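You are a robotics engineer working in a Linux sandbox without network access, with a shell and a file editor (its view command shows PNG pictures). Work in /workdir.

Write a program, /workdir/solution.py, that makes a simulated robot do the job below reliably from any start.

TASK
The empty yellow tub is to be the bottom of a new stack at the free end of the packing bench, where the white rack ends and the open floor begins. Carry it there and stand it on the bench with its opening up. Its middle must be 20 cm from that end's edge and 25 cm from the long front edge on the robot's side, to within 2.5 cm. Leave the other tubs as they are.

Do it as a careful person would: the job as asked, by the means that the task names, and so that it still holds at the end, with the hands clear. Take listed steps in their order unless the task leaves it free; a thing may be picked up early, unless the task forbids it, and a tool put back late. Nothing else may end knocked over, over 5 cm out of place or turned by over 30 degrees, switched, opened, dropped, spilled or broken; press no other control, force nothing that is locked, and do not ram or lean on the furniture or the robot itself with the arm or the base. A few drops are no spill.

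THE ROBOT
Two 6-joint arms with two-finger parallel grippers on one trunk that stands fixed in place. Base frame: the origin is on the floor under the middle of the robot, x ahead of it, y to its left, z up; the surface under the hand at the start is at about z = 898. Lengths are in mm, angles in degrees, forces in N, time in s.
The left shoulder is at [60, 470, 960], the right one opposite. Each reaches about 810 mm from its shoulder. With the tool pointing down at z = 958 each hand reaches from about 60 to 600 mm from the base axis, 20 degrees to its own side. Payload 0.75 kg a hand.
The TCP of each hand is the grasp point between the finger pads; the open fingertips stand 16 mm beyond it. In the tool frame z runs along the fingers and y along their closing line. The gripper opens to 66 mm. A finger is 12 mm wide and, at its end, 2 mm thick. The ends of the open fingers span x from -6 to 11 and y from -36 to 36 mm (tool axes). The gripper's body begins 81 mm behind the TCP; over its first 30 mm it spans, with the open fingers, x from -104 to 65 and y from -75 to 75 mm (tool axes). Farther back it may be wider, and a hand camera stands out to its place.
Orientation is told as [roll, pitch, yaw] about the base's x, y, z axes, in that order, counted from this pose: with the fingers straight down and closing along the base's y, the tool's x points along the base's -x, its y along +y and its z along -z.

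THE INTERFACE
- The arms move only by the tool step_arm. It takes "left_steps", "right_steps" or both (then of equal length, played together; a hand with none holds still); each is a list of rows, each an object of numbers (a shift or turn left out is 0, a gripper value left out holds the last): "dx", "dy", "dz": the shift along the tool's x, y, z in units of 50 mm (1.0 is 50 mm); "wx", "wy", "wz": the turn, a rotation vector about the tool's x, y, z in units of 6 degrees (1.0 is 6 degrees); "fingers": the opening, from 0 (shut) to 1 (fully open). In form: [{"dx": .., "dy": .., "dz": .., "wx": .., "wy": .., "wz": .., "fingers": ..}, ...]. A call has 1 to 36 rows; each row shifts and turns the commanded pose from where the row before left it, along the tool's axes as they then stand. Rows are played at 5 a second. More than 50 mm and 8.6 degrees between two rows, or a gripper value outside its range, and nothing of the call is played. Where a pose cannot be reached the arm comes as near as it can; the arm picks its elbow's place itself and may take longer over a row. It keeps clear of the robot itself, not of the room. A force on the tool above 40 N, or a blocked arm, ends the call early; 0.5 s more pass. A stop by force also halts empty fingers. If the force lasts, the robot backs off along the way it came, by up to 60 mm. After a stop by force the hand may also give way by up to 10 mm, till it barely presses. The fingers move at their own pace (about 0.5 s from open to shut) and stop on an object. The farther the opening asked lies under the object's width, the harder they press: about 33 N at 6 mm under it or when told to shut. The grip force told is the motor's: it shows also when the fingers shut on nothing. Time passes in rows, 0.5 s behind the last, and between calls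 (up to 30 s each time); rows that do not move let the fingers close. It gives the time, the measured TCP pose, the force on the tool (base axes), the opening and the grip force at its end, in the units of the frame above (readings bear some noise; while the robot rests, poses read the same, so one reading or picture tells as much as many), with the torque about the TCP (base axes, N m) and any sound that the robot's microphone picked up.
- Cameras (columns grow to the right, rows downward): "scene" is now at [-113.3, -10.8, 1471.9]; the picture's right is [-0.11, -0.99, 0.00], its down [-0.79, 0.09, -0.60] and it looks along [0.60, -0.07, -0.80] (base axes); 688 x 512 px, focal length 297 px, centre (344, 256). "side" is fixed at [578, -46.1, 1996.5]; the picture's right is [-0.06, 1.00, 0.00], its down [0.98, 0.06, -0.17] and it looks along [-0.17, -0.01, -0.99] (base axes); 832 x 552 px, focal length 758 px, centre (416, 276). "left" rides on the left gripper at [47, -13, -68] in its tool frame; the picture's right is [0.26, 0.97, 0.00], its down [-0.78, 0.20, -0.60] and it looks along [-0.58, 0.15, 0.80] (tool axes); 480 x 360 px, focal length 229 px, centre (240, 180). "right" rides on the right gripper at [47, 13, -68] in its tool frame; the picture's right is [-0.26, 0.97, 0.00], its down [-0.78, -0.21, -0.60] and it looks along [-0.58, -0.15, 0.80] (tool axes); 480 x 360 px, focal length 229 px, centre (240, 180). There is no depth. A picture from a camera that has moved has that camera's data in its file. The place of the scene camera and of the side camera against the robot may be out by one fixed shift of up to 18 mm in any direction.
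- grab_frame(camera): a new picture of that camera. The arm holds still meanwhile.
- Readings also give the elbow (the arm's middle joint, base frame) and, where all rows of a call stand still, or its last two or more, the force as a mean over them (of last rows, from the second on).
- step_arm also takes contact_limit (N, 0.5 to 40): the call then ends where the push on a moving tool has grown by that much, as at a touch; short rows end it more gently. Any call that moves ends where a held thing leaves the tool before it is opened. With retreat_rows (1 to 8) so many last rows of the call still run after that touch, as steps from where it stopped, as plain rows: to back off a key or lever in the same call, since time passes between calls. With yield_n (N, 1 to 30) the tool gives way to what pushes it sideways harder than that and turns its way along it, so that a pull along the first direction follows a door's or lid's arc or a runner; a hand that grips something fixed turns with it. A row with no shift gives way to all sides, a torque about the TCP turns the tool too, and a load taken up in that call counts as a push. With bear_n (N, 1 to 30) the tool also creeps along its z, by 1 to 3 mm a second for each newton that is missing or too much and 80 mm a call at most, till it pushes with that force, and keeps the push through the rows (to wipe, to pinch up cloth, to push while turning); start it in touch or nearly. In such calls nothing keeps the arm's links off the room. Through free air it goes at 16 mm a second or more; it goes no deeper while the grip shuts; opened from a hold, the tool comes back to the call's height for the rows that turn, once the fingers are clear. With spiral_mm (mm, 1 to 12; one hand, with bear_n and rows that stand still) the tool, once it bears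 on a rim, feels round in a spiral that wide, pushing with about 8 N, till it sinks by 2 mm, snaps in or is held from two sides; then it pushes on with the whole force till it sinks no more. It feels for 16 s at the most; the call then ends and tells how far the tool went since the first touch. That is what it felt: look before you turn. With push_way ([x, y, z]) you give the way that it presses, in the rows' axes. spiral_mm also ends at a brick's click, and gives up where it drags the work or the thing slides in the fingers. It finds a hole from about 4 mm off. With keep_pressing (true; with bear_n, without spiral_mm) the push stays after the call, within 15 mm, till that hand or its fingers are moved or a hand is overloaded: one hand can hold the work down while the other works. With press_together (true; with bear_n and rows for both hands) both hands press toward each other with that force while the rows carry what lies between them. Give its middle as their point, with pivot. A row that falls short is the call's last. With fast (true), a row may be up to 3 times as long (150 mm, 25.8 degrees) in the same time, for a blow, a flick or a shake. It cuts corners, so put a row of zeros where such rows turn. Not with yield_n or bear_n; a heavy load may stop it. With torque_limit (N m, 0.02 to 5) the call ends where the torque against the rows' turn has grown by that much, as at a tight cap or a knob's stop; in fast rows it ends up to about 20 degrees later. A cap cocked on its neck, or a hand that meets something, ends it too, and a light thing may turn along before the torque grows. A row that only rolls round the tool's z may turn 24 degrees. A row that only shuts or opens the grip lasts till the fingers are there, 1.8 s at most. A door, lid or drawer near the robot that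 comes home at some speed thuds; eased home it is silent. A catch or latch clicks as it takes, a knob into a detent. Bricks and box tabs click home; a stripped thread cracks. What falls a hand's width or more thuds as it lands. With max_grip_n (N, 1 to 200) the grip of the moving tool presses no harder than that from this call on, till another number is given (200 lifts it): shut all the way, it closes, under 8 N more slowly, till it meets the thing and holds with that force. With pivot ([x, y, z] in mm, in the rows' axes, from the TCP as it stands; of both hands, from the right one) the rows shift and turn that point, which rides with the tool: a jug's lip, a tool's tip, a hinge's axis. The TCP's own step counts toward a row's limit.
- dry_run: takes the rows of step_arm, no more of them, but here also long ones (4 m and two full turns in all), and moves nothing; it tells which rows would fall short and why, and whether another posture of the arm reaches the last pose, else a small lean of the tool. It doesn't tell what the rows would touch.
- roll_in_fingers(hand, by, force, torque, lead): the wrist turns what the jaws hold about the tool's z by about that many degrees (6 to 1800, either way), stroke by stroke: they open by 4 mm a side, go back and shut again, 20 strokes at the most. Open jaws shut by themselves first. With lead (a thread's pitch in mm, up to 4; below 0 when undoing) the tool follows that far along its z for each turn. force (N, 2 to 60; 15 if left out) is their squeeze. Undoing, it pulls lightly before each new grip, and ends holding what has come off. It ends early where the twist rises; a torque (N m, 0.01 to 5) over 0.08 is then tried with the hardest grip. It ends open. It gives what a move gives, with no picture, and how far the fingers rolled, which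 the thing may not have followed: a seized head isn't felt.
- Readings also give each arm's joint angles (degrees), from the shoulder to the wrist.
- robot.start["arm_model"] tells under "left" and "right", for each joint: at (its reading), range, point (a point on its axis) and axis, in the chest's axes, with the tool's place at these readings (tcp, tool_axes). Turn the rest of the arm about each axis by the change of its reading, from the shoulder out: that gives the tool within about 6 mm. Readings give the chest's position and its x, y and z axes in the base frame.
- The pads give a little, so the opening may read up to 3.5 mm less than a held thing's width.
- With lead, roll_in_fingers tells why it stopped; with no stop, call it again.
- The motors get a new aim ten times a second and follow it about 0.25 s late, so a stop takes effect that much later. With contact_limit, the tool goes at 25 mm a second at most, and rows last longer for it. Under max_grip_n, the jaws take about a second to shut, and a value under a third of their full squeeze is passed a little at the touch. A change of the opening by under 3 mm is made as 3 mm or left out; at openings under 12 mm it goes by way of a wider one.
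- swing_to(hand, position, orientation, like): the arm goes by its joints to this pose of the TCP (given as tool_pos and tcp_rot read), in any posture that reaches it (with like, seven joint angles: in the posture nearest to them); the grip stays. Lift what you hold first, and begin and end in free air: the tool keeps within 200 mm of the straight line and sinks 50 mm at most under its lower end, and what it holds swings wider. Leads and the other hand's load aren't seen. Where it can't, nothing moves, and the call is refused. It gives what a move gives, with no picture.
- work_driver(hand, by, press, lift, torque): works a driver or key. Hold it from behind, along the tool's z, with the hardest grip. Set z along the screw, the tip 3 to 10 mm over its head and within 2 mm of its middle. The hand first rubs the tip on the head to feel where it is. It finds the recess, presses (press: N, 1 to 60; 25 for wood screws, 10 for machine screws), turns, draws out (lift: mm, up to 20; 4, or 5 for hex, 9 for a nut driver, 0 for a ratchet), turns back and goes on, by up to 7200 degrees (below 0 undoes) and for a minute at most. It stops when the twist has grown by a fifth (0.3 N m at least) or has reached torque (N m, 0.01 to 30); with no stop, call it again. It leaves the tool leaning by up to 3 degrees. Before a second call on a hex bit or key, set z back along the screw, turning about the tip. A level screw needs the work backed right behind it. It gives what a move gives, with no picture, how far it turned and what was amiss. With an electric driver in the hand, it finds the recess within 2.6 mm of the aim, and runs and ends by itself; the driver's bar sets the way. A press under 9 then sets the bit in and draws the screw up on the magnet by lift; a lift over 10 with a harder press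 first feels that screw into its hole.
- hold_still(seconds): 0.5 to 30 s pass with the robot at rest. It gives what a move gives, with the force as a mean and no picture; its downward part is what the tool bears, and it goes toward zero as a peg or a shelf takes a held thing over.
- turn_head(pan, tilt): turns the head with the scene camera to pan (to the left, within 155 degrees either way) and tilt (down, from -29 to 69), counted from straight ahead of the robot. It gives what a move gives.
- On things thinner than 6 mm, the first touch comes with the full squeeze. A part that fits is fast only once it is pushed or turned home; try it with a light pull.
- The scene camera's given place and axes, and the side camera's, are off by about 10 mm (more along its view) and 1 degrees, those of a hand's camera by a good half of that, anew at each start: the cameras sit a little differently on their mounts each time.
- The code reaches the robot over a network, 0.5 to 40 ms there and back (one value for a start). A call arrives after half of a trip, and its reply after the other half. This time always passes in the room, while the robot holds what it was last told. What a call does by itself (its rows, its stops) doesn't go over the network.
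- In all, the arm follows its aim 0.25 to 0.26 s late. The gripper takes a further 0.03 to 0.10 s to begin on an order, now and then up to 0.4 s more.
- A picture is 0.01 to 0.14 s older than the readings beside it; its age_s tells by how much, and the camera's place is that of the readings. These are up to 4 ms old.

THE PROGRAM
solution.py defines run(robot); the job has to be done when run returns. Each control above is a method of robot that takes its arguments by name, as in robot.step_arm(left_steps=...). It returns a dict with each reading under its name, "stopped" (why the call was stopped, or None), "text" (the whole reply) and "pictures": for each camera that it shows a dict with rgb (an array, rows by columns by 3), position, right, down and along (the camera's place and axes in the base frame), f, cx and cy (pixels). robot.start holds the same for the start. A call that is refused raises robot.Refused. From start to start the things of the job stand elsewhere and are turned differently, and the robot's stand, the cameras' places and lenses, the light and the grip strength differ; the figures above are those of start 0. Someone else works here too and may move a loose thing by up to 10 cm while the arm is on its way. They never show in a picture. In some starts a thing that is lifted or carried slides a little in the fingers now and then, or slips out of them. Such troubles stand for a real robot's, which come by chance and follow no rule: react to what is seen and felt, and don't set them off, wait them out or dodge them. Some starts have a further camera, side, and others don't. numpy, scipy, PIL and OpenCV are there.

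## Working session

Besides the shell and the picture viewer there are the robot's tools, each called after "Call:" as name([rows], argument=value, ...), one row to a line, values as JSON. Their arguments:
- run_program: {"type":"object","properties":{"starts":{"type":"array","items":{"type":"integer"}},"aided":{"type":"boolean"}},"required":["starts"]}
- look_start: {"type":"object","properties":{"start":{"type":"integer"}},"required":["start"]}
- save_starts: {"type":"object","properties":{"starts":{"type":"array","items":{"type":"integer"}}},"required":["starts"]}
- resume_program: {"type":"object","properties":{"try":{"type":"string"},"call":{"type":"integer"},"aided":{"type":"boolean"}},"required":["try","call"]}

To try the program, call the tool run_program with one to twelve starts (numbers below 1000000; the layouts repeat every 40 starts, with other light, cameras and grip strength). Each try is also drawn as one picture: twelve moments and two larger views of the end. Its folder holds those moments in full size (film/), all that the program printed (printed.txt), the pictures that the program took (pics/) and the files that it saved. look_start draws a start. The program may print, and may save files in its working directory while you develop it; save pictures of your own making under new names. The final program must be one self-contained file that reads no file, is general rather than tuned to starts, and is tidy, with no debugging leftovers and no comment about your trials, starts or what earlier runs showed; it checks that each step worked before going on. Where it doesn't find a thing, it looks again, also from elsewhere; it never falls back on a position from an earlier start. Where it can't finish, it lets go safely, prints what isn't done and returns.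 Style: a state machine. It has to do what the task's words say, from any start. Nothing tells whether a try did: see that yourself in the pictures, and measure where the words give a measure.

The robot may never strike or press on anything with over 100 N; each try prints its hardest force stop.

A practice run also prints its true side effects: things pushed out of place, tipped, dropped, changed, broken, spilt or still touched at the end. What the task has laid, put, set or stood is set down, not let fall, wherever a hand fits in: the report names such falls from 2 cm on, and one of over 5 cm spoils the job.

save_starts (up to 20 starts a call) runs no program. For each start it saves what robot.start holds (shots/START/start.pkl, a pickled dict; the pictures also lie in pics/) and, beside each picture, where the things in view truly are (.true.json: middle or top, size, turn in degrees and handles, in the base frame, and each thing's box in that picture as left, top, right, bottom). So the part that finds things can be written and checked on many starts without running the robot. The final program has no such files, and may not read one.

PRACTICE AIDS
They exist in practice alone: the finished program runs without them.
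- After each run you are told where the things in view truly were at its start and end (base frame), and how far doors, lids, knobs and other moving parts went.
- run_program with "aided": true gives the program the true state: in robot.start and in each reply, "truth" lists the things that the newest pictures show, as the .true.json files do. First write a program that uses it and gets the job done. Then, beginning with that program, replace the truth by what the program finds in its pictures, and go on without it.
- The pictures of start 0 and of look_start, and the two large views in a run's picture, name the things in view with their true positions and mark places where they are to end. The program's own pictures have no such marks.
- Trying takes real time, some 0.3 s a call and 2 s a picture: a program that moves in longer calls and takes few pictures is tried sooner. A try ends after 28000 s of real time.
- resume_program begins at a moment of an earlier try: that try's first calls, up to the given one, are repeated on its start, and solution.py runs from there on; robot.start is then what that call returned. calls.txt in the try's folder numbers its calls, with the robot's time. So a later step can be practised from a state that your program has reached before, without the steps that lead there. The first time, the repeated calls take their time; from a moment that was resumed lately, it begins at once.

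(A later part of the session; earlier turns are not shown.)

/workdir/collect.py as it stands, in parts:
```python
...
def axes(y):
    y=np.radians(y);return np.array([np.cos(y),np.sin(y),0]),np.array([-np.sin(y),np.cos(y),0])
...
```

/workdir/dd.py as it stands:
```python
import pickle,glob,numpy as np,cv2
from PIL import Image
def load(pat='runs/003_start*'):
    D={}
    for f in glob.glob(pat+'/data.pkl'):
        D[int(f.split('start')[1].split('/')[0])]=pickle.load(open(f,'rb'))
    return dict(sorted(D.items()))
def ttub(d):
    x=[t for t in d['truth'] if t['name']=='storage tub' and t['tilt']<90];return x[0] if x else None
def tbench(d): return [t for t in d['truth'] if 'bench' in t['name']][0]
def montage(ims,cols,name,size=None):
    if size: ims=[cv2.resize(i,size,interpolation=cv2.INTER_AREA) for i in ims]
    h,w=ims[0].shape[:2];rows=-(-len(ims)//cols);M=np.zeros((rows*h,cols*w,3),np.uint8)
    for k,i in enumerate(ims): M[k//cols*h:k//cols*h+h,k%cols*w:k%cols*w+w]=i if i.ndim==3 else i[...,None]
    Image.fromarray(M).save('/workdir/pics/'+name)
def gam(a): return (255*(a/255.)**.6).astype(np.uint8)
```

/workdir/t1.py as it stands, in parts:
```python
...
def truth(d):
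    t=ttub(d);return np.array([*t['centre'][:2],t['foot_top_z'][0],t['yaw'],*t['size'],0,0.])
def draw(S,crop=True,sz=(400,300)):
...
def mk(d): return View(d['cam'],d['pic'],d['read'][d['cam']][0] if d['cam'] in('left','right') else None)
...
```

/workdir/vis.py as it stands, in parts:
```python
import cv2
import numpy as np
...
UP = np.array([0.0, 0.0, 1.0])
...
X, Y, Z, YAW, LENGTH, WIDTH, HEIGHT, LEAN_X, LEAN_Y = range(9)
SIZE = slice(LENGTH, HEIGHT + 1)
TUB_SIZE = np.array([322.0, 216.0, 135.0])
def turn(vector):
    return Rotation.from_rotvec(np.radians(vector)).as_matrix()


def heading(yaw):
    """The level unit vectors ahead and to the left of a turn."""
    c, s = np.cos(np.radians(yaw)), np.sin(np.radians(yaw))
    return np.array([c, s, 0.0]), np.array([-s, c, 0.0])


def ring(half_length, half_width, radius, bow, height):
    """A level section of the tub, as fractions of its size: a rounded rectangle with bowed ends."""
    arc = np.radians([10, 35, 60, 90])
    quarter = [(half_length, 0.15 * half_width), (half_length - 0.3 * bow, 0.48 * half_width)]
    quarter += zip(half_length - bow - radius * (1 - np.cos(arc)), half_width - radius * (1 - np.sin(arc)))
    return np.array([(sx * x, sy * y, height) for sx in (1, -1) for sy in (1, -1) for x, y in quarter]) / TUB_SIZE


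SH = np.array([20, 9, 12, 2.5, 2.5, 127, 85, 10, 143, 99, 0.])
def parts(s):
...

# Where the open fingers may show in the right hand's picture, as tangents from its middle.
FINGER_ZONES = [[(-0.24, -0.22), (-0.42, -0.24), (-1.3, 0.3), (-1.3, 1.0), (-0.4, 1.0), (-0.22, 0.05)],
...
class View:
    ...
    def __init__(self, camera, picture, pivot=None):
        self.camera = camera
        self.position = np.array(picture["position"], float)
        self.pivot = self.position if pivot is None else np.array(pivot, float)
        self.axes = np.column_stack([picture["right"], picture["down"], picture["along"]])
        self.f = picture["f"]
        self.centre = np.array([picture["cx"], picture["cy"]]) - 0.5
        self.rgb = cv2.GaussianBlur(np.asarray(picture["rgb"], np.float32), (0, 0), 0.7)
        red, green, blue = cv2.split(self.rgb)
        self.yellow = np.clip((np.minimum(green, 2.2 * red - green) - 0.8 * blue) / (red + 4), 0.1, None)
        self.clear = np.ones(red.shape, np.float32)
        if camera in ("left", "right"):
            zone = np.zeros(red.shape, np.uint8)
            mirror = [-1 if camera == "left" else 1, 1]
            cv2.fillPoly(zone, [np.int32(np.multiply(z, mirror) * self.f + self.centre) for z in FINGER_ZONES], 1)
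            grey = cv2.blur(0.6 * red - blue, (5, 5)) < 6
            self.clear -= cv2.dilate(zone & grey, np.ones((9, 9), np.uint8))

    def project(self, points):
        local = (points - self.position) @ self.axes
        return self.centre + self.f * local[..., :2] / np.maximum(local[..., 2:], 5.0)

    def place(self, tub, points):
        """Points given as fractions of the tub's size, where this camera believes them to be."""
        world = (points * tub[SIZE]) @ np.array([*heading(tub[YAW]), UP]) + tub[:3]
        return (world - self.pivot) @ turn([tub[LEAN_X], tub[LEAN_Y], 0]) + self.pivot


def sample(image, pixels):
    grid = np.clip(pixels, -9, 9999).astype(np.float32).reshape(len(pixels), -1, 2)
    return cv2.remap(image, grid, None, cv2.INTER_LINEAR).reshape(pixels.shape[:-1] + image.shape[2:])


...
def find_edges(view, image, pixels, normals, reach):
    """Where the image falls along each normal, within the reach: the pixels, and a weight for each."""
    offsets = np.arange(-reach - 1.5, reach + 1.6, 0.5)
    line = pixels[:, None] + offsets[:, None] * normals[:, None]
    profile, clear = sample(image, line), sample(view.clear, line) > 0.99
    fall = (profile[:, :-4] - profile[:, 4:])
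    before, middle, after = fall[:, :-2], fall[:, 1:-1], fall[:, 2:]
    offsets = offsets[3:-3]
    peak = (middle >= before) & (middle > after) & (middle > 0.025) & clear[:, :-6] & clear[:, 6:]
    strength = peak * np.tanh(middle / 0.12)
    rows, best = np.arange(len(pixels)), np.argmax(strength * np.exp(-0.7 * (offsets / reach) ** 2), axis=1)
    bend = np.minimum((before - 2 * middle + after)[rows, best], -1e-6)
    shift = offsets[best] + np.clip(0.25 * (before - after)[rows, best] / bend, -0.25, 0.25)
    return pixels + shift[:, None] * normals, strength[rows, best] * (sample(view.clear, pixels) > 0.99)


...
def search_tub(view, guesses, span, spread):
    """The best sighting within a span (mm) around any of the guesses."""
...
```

View /workdir/pics/a.png

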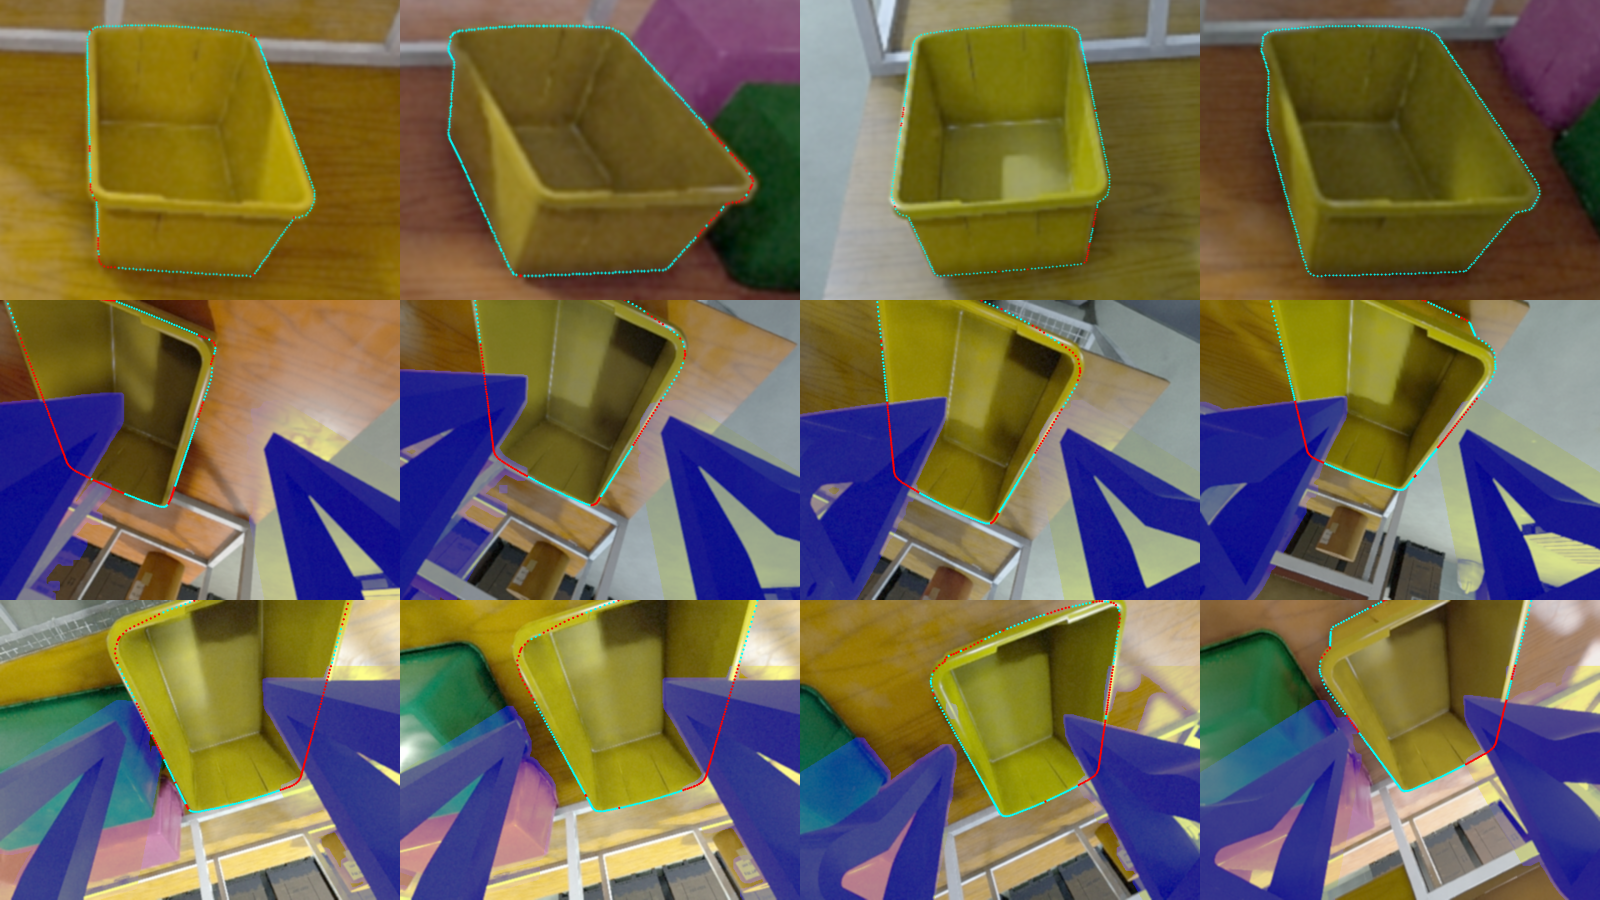

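```bash
cd /workdir; python3 - <<'E'
s=open('vis.py').read()
a=s.index('SH = np.array');b=s.index('# Where the open fingers')
s=s[:a]+'''# The tub as two convex parts: its rolled rim and its tapered body.
TUB_PARTS = [np.vstack([ring(160, 107, 21, 7.3, 135), ring(161, 108, 22, 7.3, 132), ring(161, 108, 22, 7.3, 120)]),
             np.vstack([ring(146, 99, 12, 1, 120), ring(130, 87.7, 10, 0.5, 3), ring(127, 84.7, 7, 0.5, 0)])]

'''+s[b:]
s=s.replace('''        self.yellow = np.clip((np.minimum(green, 2.2 * red - green) - 0.8 * blue) / (red + 4), 0.1, None)
        self.clear = np.ones(red.shape, np.float32)
        if camera in ("left", "right"):
''','''        yellow = np.clip((np.minimum(green, 2.2 * red - green) - 0.8 * blue) / (red + 4), 0.1, None)
        disc = cv2.getStructuringElement(cv2.MORPH_ELLIPSE, (5, 5) if pivot is None else (11, 11))
        glint = np.clip(cv2.morphologyEx(blue, cv2.MORPH_TOPHAT, disc) / 5 - 0.6, 0, 1)
        self.yellow = yellow + glint * cv2.morphologyEx(yellow, cv2.MORPH_BLACKHAT, disc)
        self.wood = (red - blue) / (red + blue + 20) * 2
        self.light = np.log(red + green + blue + 15) / 2
        self.clear = np.ones(red.shape, np.float32)
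        if pivot is not None:
''')
s=s.replace('''    def place(self, tub, points):''','''    def remounted(self, error):
        """The same view with the camera shifted (mm) and turned (degrees) in its own axes."""
        view = copy.copy(self)
        view.position = self.position + self.axes @ error[:3]
        view.axes = self.axes @ turn(error[3:])
        return view

    def place(self, tub, points):''').replace('import cv2','import copy\n\nimport cv2')
s+='''

def on_bench(bench, points):
    """Points given from the bench's free front corner (backward, outward, up), in the base frame."""
    return np.asarray(points, float) @ np.array([*heading(bench[YAW]), UP]) + bench[:3]


class BenchEdge:
    """One straight edge of the bench top in one picture."""

    def __init__(self, view, image, first, last, outward):
        self.view, self.image, self.outward = view, image, np.array(outward, float)
        self.points = np.linspace(first, last, 90)
        self.pixels = self.normals = self.weights = None

    def expected(self, bench):
        pixels = self.view.project(on_bench(bench, self.points))
        normal = (pixels[-1] - pixels[0])[::-1] * [1, -1]
        beyond = self.view.project(on_bench(bench, self.points[0] + self.outward)) - pixels[0]
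        return pixels, np.tile(normal * np.sign(normal @ beyond) / np.linalg.norm(normal), (len(pixels), 1))

    def contrast(self, bench, shifts):
        pixels = self.view.project(on_bench(bench, self.points[::3]) + shifts[:, None])
        normals = self.expected(bench)[1][::3]
        return np.minimum(*(contrast(self.view, self.image, pixels, normals, reach) for reach in (2.0, 4.0)))

    def trace(self, bench, reach):
        """Finds the straight line that most edge pixels near the expected one agree on; gives their share."""
        start, self.normals = self.expected(bench)
        along = np.linalg.norm(start - start[0], axis=1) / np.linalg.norm(start[-1] - start[0])
        ends = np.arange(-reach, reach + 0.1, 0.5)
        lines = np.array([a + (b - a) * along for a in ends for b in ends])
        lines = start + lines[..., None] * self.normals
        line = lines[np.argmax(contrast(self.view, self.image, lines, self.normals, 0.5))]
        self.pixels, self.weights = find_edges(self.view, self.image, line, self.normals, 2.0)
        return (self.weights > 0).sum() / ((sample(self.view.clear, line) > 0.99).sum() + 8)

    def gaps(self, view, bench):
        return ((view.project(on_bench(bench, self.points)) - self.pixels) * self.normals).sum(1)


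BOARD = 12.0
def find_bench(view, guess, span):
    """The bench (corner and turn) within a span (mm, mm, degrees) of the guess, and its two edges."""
    _, outward = heading(guess[YAW])
    offset = (view.position - guess[:3]) @ np.transpose(heading(guess[YAW]))
    front_z, end_z = -BOARD * (offset[0] < 0), -BOARD * (offset[1] > 0)
    edges = [BenchEdge(view, view.wood, (0, -10, front_z), (0, -700, front_z), (-1, 0, 0)),
             BenchEdge(view, view.wood, (10, 0, end_z), (470, 0, end_z), (0, 1, 0))]
    shifts = np.array([(x, y, 0) for x in np.arange(-span[0], span[0], 5.0) for y in np.arange(-span[1], span[1], 5.0)])
    best, bench = -np.inf, None
    for yaw in np.arange(-span[2], span[2] + 0.1, 1.0):
        turned = guess + [0, 0, 0, yaw]
        scores = sum(edge.contrast(turned, shifts) for edge in edges)
        if scores.max() > best:
            best, bench = scores.max(), turned + [*shifts[np.argmax(scores)], 0]
    return bench, edges, [edge.trace(bench, 6.0) for edge in edges]


MOUNT_SPREAD = np.array([10.0, 10.0, 12.0, 0.7, 0.7, 0.7])
BENCH_HEIGHT = 900.
class Survey:
    """The bench, the tub's size and its places, adjusted together with the fixed cameras' mounts."""

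    def __init__(self, bench):
        self.bench, self.size = bench, TUB_SIZE.copy()
        self.mounts = {"scene": np.zeros(6), "side": np.zeros(6)}
        self.edges, self.places, self.sightings, self.fixes = [], [], [], []

    def tub(self, index=-1):
        x, y, yaw = self.places[index]
        return np.array([x, y, self.bench[Z], yaw, *self.size, 0, 0])

    def add_place(self, sightings):
        self.sightings += [(len(self.places), sighting) for sighting in sightings]
        self.places.append(sightings[0].tub[[X, Y, YAW]])
        self.adjust()

    def adjust(self):
        values = np.concatenate([self.bench, self.size, *self.mounts.values(), *self.places])
        self._misfits(least_squares(self._misfits, values, method="lm", ftol=1e-5).x)

    def _misfits(self, values):
        self.bench, self.size, self.mounts["scene"], self.mounts["side"], places = np.split(values.copy(), [4, 7, 13, 19])
        self.places = list(places.reshape(-1, 3))
        misfits = [[(self.bench[Z] - BENCH_HEIGHT) / 8], (self.size / TUB_SIZE - 1) / 0.025]
        misfits += [mount / MOUNT_SPREAD for mount in self.mounts.values()]
        misfits += [(self.tub(index)[:3] - place) / 9 for index, place in self.fixes]
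        things = [(edge, self.bench) for edge in self.edges] + [(s, self.tub(index)) for index, s in self.sightings]
        for seen, thing in things:
            view = seen.view.remounted(self.mounts[seen.view.camera])
            misfits.append(WT[type(seen)] * np.sqrt(seen.weights) * seen.gaps(view, thing))
        return np.concatenate(misfits)
WT={Sighting:.25,BenchEdge:.5}
'''
open('vis.py','w').write(s)
E
cat > gt.py <<'E'
from dd import *
REF=np.array([[-102.8,-135.5],[-122.3,-552.1],[135.6,-156.8]])
def bench_truth(things):
    b=[t for t in things if 'bench' in t['name']][0];top=np.array(b['top'][:2]);y=np.radians(b['yaw']+90)
    num=den=0
    for t in things:
        if t.get('tilt',0)>170:
            p=np.array([[np.cos(y),np.sin(y)],[-np.sin(y),np.cos(y)]])@(np.array(t['centre'][:2])-top)
            r=REF[np.argmin(np.linalg.norm(REF-p,axis=1))]
            if np.linalg.norm(r-p)<8: num+=r[0]*p[1]-r[1]*p[0];den+=r@r
    d=num/den if den else 0;y+=d
    u,v=np.array([np.cos(y),np.sin(y)]),np.array([-np.sin(y),np.cos(y)])
    return np.array([*(top-260*u+889.5*v),b['top'][2],np.degrees(y)]),np.degrees(d)
E
cat > t2.py <<'E'
from t1 import *
from gt import *
import sys
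np.set_printoptions(suppress=True,precision=1,linewidth=170)
D=load();C={}
def rel(b,t): return (t[:3]-b[:3])@np.transpose(heading(b[3]))
for s in D:
    B,dy=bench_truth(D[s][0]['truth'])
    v=mk(D[s][2]);t0=time.time();b,e,q=find_bench(v,np.array([320,280,900,0.]),(140,280,14));t1=time.time()
    vs=mk(D[s][3]);b2,e2,q2=find_bench(vs,b,(50,50,3))
    looks=[]
    for tags in(('pan0','start'),('after_right',),('after_left',)):
        ds=sorted([d for d in D[s] if d['tag'] in tags],key=lambda d:d['cam'])
        G=[np.array([*on_bench(b,(x,y,0)),b[3]+yaw,*TUB_SIZE,0,0]) for x in(160,340) for y in range(-130,-900,-180) for yaw in range(-40,41,8)]
        sp=np.array([50,50,12,6,8,5.5,3.5,.7,.7]);t2=time.time()
        S=search_tub(mk(ds[0]),G,92,sp);t3=time.time();S2=search_tub(mk(ds[1]),[S.tub],56,sp)
        looks.append((S,S2,truth(ds[0])))
    C[s]=(B,b,e,e2,looks)
    print(s,round(dy,2),b-B,b2-B,np.array(q+q2)*100,np.array([[l[0].quality,l[1].quality] for l in looks]).ravel()*100,round(t1-t0,1),round(t3-t2,1))
pickle.dump(C,open('/tmp/C.pkl','wb'))
E
cat > t3.py <<'E'
from t1 import *
np.set_printoptions(suppress=True,precision=1,linewidth=170)
C=pickle.load(open('/tmp/C.pkl','rb'))
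def rel(b,t): return (t[:3]-b[:3])@np.transpose(heading(b[3]))
for mode in('scene','side','both'):
    E=[]
    for s,(B,b,e,e2,looks) in C.items():
        V=Survey(b);V.edges=dict(scene=e,side=e2,both=e+e2)[mode]
        for S,S2,T in looks: V.add_place(dict(scene=[S],side=[S2],both=[S,S2])[mode])
        E.append([*(rel(V.bench,V.tub())-rel(B,T)),*(V.tub()-T)[:7]])
    E=np.array(E);print(mode,'mean',E.mean(0),'sd',E.std(0),'\n   ',np.hypot(E[:,0],E[:,1]))
E
python3 t2.py; time python3 t3.py
```

```text
0 0.0 [  0.9 -11.9   2.   -0. ] [-4.1 -6.9  2.  -0. ] [91.8 91.8 91.8 91.8] [96.7 83.5 95.9 82.9 94.8 87. ] 1.0 0.4
1 -0.25 [-11.7   3.7  -8.    0.3] [-1.7  3.7 -8.   0.3] [91.8 91.8 91.8 91.8] [91.8 81.7 96.5 80.7 94.8 82. ] 0.8 0.5
2 -0.48 [-4.  13.9  2.  -0.5] [ 1.  -1.1  2.   0.5] [91.8 91.8 76.5 91.8] [93.8 78.4 94.6 72.7 93.2 71.8] 0.9 0.5
3 0.03 [-9.1  9.3  3.  -0. ] [15.9  9.3  3.  -1. ] [91.8 85.7 91.8 91.8] [85.  76.  95.3 77.5 91.8 79.7] 0.8 0.5
4 0.32 [-13.1   1.9   5.    0.7] [11.9 21.9  5.   0.7] [91.8 91.8 91.8 74.2] [95.5 82.1 95.9 80.7 94.9 84.8] 0.9 0.4
5 0.17 [ 17.7  31.7 -10.   -0.2] [-12.3  16.7 -10.   -1.2] [91.8 76.5 91.8 91.8] [90.7 87.3 91.8 83.4 93.4 86.1] 0.8 0.4
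6 0.61 [24.4 14.1  6.   0.4] [ 9.4  4.1  6.  -0.6] [91.8 91.8 91.8 87.3] [92.1 82.  94.8 70.3 94.9 76.5] 0.8 0.5
7 -0.26 [12.5 -4.9 -9.   0.3] [ 2.5  5.1 -9.   0.3] [91.8 91.8 91.8 91.8] [95.7 84.1 96.3 89.2 93.8 80.2] 0.9 0.5
10 0.15 [17.7 21.6 -6.  -0.1] [-17.3  11.6  -6.   -0.1] [91.8 89.8 91.8 91.8] [85.7 84.8 96.1 82.9 92.1 86.9] 0.9 0.5
13 0.56 [ 4.4 -4.2  6.  -0.6] [14.4 15.8  6.  -0.6] [91.8 91.8 78.6 88.1] [95.4 85.4 95.8 77.9 93.2 77.2] 0.8 0.4
17 0.31 [ -9.7 -17.6  -4.   -0.3] [10.3  7.4 -4.  -0.3] [91.8 71.4 91.8 91.8] [96.1 87.5 95.8 82.8 96.6 87.4] 0.8 0.5
19 0.11 [ 19.2 -11.8  -9.   -0.1] [ 14.2 -46.8  -9.   -0.1] [91.8 91.8 85.7 11.4] [90.3 82.2 91.8 84.2 85.6 78.3] 0.8 0.5
scene mean [-0.8 -2.7  9.2  2.3 -0.6  0.3  1.8  1.1 -0.2] sd [ 3.7  4.1 11.2 10.8  4.7  0.6  4.6  2.4  2.2] 
    [ 7.9  4.8  3.7  4.4  4.2 14.1  4.3  1.9  4.9  4.4  7.2  3.6]
side mean [-1.2  2.9  1.7 12.1 -0.6  0.   3.   2.1 -0.5] sd [ 4.3 15.4 12.9  6.2  5.4  0.9  3.4  2.4  2.6] 
    [ 2.3 11.4  5.6  4.4  4.8  7.8  5.2  3.1  2.2  4.6  3.2 53.2]
both mean [-1.2 -0.5  4.9  7.9  1.3  0.3  2.4  1.4 -0.6] sd [4.6 4.6 9.  5.4 4.4 0.6 3.9 2.6 2.5] 
    [ 2.8 10.4  4.6  4.1  4.6  8.   7.7  3.1  4.4  3.9  2.5 13.3]
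real	0m3.579s
user	0m3.339s
sys	0m0.421s
```

```bash
cd /workdir; cat > t4.py <<'E'
from t1 import *
np.set_printoptions(suppress=True,precision=1,linewidth=170)
C=pickle.load(open('/tmp/C.pkl','rb'))
ims=[]
for s in (5,17,19,1):
    B,b,e,e2,looks=C[s];v=e[0].view;k=3
    im=cv2.resize(v.rgb.astype(np.uint8),None,fx=k,fy=k,interpolation=cv2.INTER_CUBIC)
    for x in e:
        for p,w in zip(x.pixels,x.weights): cv2.circle(im,tuple(np.int32((p+.5)*k).tolist()),1,(0,155,255) if w>0 else (255,0,0),-1)
    c=(v.project(b[:3])+[50,-55])*k
    ims.append(cv2.getRectSubPix(im,(380,460),tuple(c.tolist())))
montage(ims,4,'a.png')
th=[]
for s,(B,b,e,e2,looks) in C.items():
    v=e[0].view
    top=BenchEdge(v,v.light,(0,-10,0),(0,-700,0),(-1,0,0));top.normals=e[0].normals
    line=e[0].pixels-3*e[0].normals
    p,w=find_edges(v,v.light,line,top.normals,2.5)
    d=((e[0].pixels-p)*top.normals).sum(1);sc=((e[0].expected(b)[0]-top.expected(b)[0])*top.normals).sum(1)
    th.append([np.median((d/sc*12)[w>.3]),(w>.3).sum()])
print(np.array(th).T)
for s,(B,b,e,e2,looks) in C.items():
    V=Survey(b);V.edges=e
    for S,S2,T in looks: V.add_place([S])
    print(s,V.mounts['scene'],V.size-T[4:7],[round(float(np.sqrt(np.average(x.gaps(x.view.remounted(V.mounts['scene']),V.bench)**2,weights=x.weights))),2) for x in e],[round(float(np.sqrt(np.average(x.gaps(x.view.remounted(V.mounts['scene']),V.tub(i))**2,weights=x.weights))),2) for i,x in V.sightings])
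E
python3 t4.py
```

```text
[[ 9.9 10.  12.8 11.9 10.4 12.  10.9 13.2 10.  11.8 12.9 11.4]
 [90.  90.  90.  90.  90.  90.  90.  90.  90.  90.  90.  90. ]]
0 [ 0.  -1.7 -2.2  0.6 -0.3  0.3] [3.  2.4 0.6] [0.2, 0.17] [0.61, 0.58, 0.64]
1 [-0.  -0.2 -0.3  0.6  0.1 -0.1] [-3.   0.4  1.9] [0.23, 0.3] [0.64, 0.4, 0.45]
2 [ 0.   1.5  1.9  0.6  0.2 -0.2] [ 3.1 -1.8 -2.4] [0.16, 0.22] [0.53, 0.46, 0.52]
3 [ 0.   2.2  2.8 -0.2 -0.4  0.5] [-5.6 -0.5 -2.4] [0.15, 0.32] [0.53, 0.4, 0.47]
4 [-0.  -5.1 -6.7  0.5 -0.2  0.2] [7.7 2.7 3.4] [0.17, 0.13] [0.45, 0.46, 0.54]
5 [-0.   5.3  6.9 -0.1  0.2 -0.2] [11.4  7.   3.6] [0.16, 0.21] [0.61, 0.65, 0.65]
6 [-0.  -4.3 -5.5  0.3  0.1 -0.1] [ 1.7 -2.6 -4.1] [0.17, 0.23] [0.49, 0.48, 0.5]
7 [ 0.   4.5  5.9  0.  -0.4  0.4] [-2.1  2.  -0.6] [0.16, 0.24] [0.48, 0.53, 0.53]
10 [-0.   5.6  7.2 -0.1  0.4 -0.5] [ 2.6  0.4 -1.4] [0.19, 0.17] [0.46, 0.57, 0.63]
13 [ 0.   3.2  4.2  0.3 -0.3  0.3] [-1.1  0.9  0.2] [0.21, 0.35] [0.38, 0.56, 0.48]
17 [-0.   0.   0.   0.8 -0.7  0.7] [ 5.5  2.4 -1.5] [0.18, 0.35] [0.46, 0.47, 0.5]
19 [ 0.   6.1  7.9 -0.6  0.  -0. ] [-1.8  0.  -0. ] [0.14, 0.17] [0.44, 0.63, 0.63]
```

View /workdir/pics/a.png

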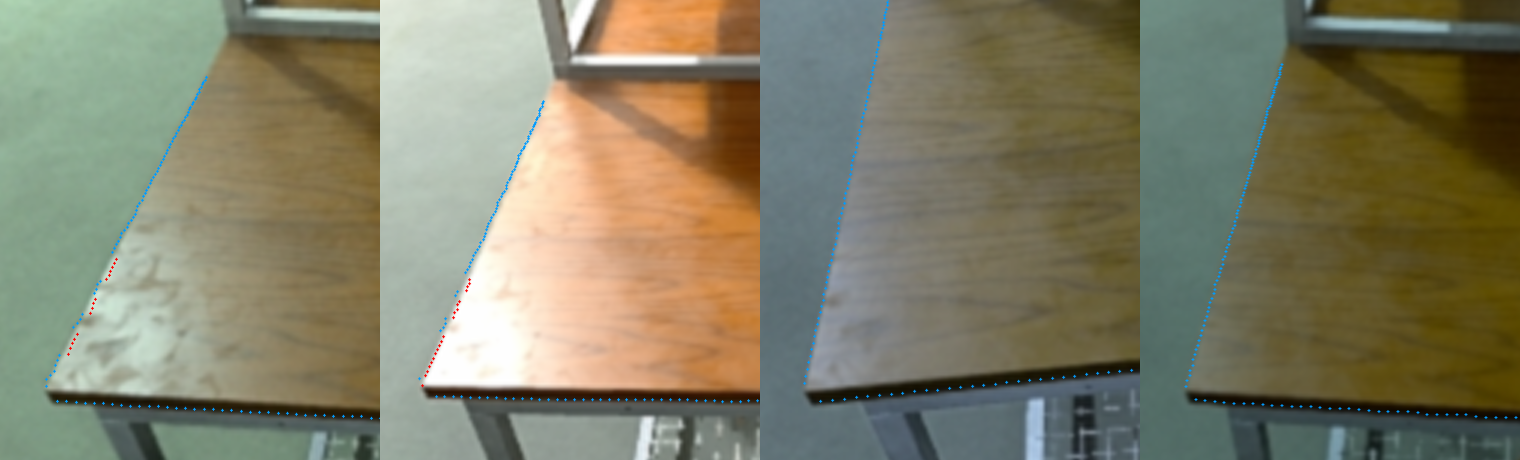

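```bash
cd /workdir; python3 - <<'E'
s=open('vis.py').read()
s=s.replace('''    fall = (profile[:, :-4] - profile[:, 4:])
''','''    fall = profile[:, :-4] - profile[:, 4:]
    if fall.ndim == 3:
        fall = np.linalg.norm(fall, axis=2) / 150
''')
s=s.replace("find_edges(self.view, self.image, line, self.normals, 2.0)","find_edges(self.view, self.view.rgb, line, self.normals, 2.0)")
s=s.replace("        return (self.weights > 0).sum() / ((sample(self.view.clear, line) > 0.99).sum() + 8)","        return contrast(self.view, 2 * self.image, line, self.normals, 2.0)")
open('vis.py','w').write(s)
E
python3 t2.py | cut -d']' -f3 | tr '\n' ' '; echo; python3 t3.py
cat > t5.py <<'E'
from t1 import *
np.set_printoptions(suppress=True,precision=0,linewidth=170)
C=pickle.load(open('/tmp/C.pkl','rb'));D=load();rng=np.random.default_rng(0);all=[]
for s,(B,b,e,e2,looks) in C.items():
    V=Survey(b);V.edges=e;V.add_place([looks[0][0]])
    for h in('right','left'):
        d1=[d for d in D[s] if d['cam']==h and d['tag']=='view1'][-1];d3=[d for d in D[s] if d['cam']==h and d['tag']=='view3'][-1]
        T=truth(d1);v=mk(d1);R=[];rim=np.array([0,.47 if h=='left' else -.47,1])
        for k in range(4):
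            g=T+np.r_[rng.uniform(-40,40,2),rng.normal(0,10),rng.normal(0,1),0,0,0,0,0];g[SIZE]=V.size
            G=[g+np.r_[0,0,z,y,0,0,0,0,0] for z in(-20,0,20) for y in(-5,0,5)]
            S=search_tub(v,G,136,np.array([50,50,20,5,3,2,2,3,3.]));R.append(S)
        P=np.array([v.place(S.tub,rim)-v.place(T,rim) for S in R]);S=R[0];v3=mk(d3)
        S3=search_tub(v3,[S.tub],16,np.array([5,6,4,1.2,1,1,1,1,1.]))
        print(s,h,P[0],np.ptp(P,axis=0),(S.tub-T)[[3,7,8]],np.array([x.quality*100 for x in R]),'v3',v3.place(S3.tub,rim)-v3.place(T,rim),(S3.tub-S.tub)[[0,1,2,3,7,8]],round(S3.quality,2))
        all+=[(min(R,key=lambda x:x.quality),S3)]
montage([draw(x) for k in(0,1) for x in sorted([a[k] for a in all],key=lambda x:x.quality)[:4]],4,'a.png')
E
time python3 t5.py
```

```text
 [90.9 86.6 90.9 90.9  [90.9 90.9 90.9 90.9  [90.9 90.6 90.9 90.9  [90.9 85.4 90.9 90.9  [90.9 90.4 90.9 71.   [90.9 75.8 90.9 90.9  [90.9 87.1 90.9 85.9  [90.9 90.1 90.9 90.9  [90.9 85.5 90.9 90.9  [90.9 90.4 65.  86.8  [90.9 74.6 90.9 90.9  [90.9 90.2 90.9 16.2 
scene mean [ 1.  -1.5  7.   1.4 -1.1  0.3  0.9  1.  -0.2] sd [ 3.5  3.8 11.  10.7  4.7  0.6  4.5  2.4  2.3] 
    [ 6.3  2.   5.1  4.8  2.8 13.4  3.2  2.1  2.7  2.3  7.   1.1]
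side mean [-2.5  2.9  7.4 10.5 -0.7  0.1  2.6  2.  -0.4] sd [ 3.7 15.7 10.   6.3  5.4  0.9  3.3  2.4  2.6] 
    [ 1.4 11.   5.6  6.   5.   5.9  6.7  2.6  3.8  5.9  1.1 54.3]
both mean [-1.1  0.2  2.6  5.5  1.5  0.3  1.1  0.5  0.8] sd [4.3 5.3 8.3 6.5 4.6 0.6 3.8 2.6 2.5] 
    [ 2.3  9.1  4.2  4.9  3.4  7.1  7.7  2.5  4.5  3.6  1.6 16.9]
0 right [-11.   6.  -0.] [0. 0. 0.] [ 0. -3. -0.] [91. 90. 90. 90.] v3 [5. 3. 3.] [16.  0.  0. -0.  0. -0.] 0.85
0 left [ -7.   6. -15.] [0. 0. 0.] [-1. -0. -2.] [85. 85. 84. 84.] v3 [  8.   4. -13.] [15. -1. -1.  1.  0. -0.] 0.83
1 right [-15.   4.  -2.] [2. 2. 4.] [ 3. -0.  1.] [85. 86. 86. 87.] v3 [-1. -0. -4.] [16. -4. -1. -0.  0. -0.] 0.85
1 left [ 2.  6. -2.] [0. 0. 0.] [-2. -1.  2.] [82. 82. 82. 84.] v3 [  4.   1. -10.] [ 7. -3. -2.  1. -0. -0.] 0.82
2 right [-4. 11. -6.] [0. 0. 0.] [ 3. -3.  0.] [83. 83. 83. 83.] v3 [10. -0. -3.] [17. -8.  1. -1. -0.  0.] 0.84
2 left [-13.  -9.  -1.] [0. 0. 1.] [-3.  0.  0.] [75. 75. 75. 75.] v3 [-15.  -3.   0.] [ 0.  5.  1.  1.  0. -0.] 0.75
3 right [-7. 10. 15.] [5. 0. 1.] [ 4. -1.  3.] [79. 79. 75. 75.] v3 [ 2. -1.  7.] [ 14. -10.  -3.  -0.   0.  -1.] 0.83
3 left [ -1. -16.  10.] [0. 0. 0.] [-3. -0.  2.] [83. 83. 82. 83.] v3 [-3. -3.  6.] [ 1. 14.  2. -0. -0.  0.] 0.68
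4 right [ -8. -15.  -6.] [0. 0. 0.] [-0.  4. -1.] [88. 88. 88. 88.] v3 [-13.  -4.  -7.] [-6.  7.  1. -0.  1.  0.] 0.66
4 left [-4.  4.  1.] [5. 0. 1.] [2. 2. 1.] [77. 76. 74. 77.] v3 [10.  0.  0.] [15. -7. -2.  0. -0. -0.] 0.79
5 right [21.  1. -2.] [1. 0. 1.] [-0. -1.  1.] [76. 77. 75. 75.] v3 [33.  3. -8.] [14.  3. -3.  0.  0. -1.] 0.74
5 left [ 3. 13.  2.] [0. 0. 0.] [-0. -1.  2.] [86. 86. 87. 86.] v3 [13.  5. -9.] [13. -7. -4.  0. -0. -1.] 0.83
6 right [-17.  -1.   9.] [12.  3.  3.] [-4. -1.  2.] [78. 83. 67. 84.] v3 [-5. -3.  3.] [14. -0. -3.  1.  0. -1.] 0.71
6 left [-12.  -6.   6.] [0. 0. 0.] [-5.  1.  0.] [82. 82. 84. 82.] v3 [3. 3. 5.] [16.  8. -1.  0.  0. -0.] 0.65
7 right [-5.  2.  9.] [22.  1.  6.] [-2. -2.  2.] [84. 83. 86. 72.] v3 [6. 4. 5.] [15.  5. -2. -1.  0. -0.] 0.72
7 left [ 8. -3. -3.] [6. 1. 2.] [-1. -0.  1.] [79. 81. 79. 79.] v3 [ 5. -0. -6.] [0. 3. 1. 1. 0. 0.] 0.77
10 right [ 4.  5. -4.] [0. 0. 0.] [ 1. -1.  0.] [92. 92. 93. 93.] v3 [17.  7. -7.] [14.  2. -3. -0.  0. -1.] 0.78
10 left [ 15. -10.  -7.] [0. 0. 1.] [-4.  0.  1.] [78. 77. 78. 78.] v3 [ 12.  -3. -11.] [-1.  6. -1. -0.  0. -0.] 0.87
13 right [-21.  24.  -4.] [0. 0. 2.] [ 2. -5.  0.] [86. 85. 85. 85.] v3 [-3. 12.  5.] [19. -5.  4. -1. -0.  1.] 0.74
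13 left [21. -1.  7.] [43. 18. 24.] [ 1. -1.  3.] [71. 62. 73. 64.] v3 [ 7. -2. -4.] [-10.   0.  -3.   0.   0.  -1.] 0.79
17 right [ 6. -6.  7.] [0. 0. 0.] [ 0. -1.  2.] [87. 87. 85. 87.] v3 [11. -7.  2.] [ 7.  0. -1. -0.  0. -0.] 0.82
17 left [-10.  -9.  13.] [0. 0. 0.] [-1.  2. -1.] [78. 78. 78. 78.] v3 [-11.  -4.  12.] [-1.  2. -1.  1. -0. -0.] 0.68
19 right [ -0. -15.  -3.] [0. 0. 0.] [-0.  4.  2.] [80. 80. 80. 79.] v3 [  4.   0. -15.] [ 5. 11. -4.  1.  0. -1.] 0.78
19 left [13. -7.  1.] [0. 0. 0.] [-1. -0.  4.] [75. 75. 74. 74.] v3 [  8.  -0. -13.] [ 1.  6. -3.  0. -1. -0.] 0.85
real	0m15.663s
user	0m14.817s
sys	0m2.232s
```

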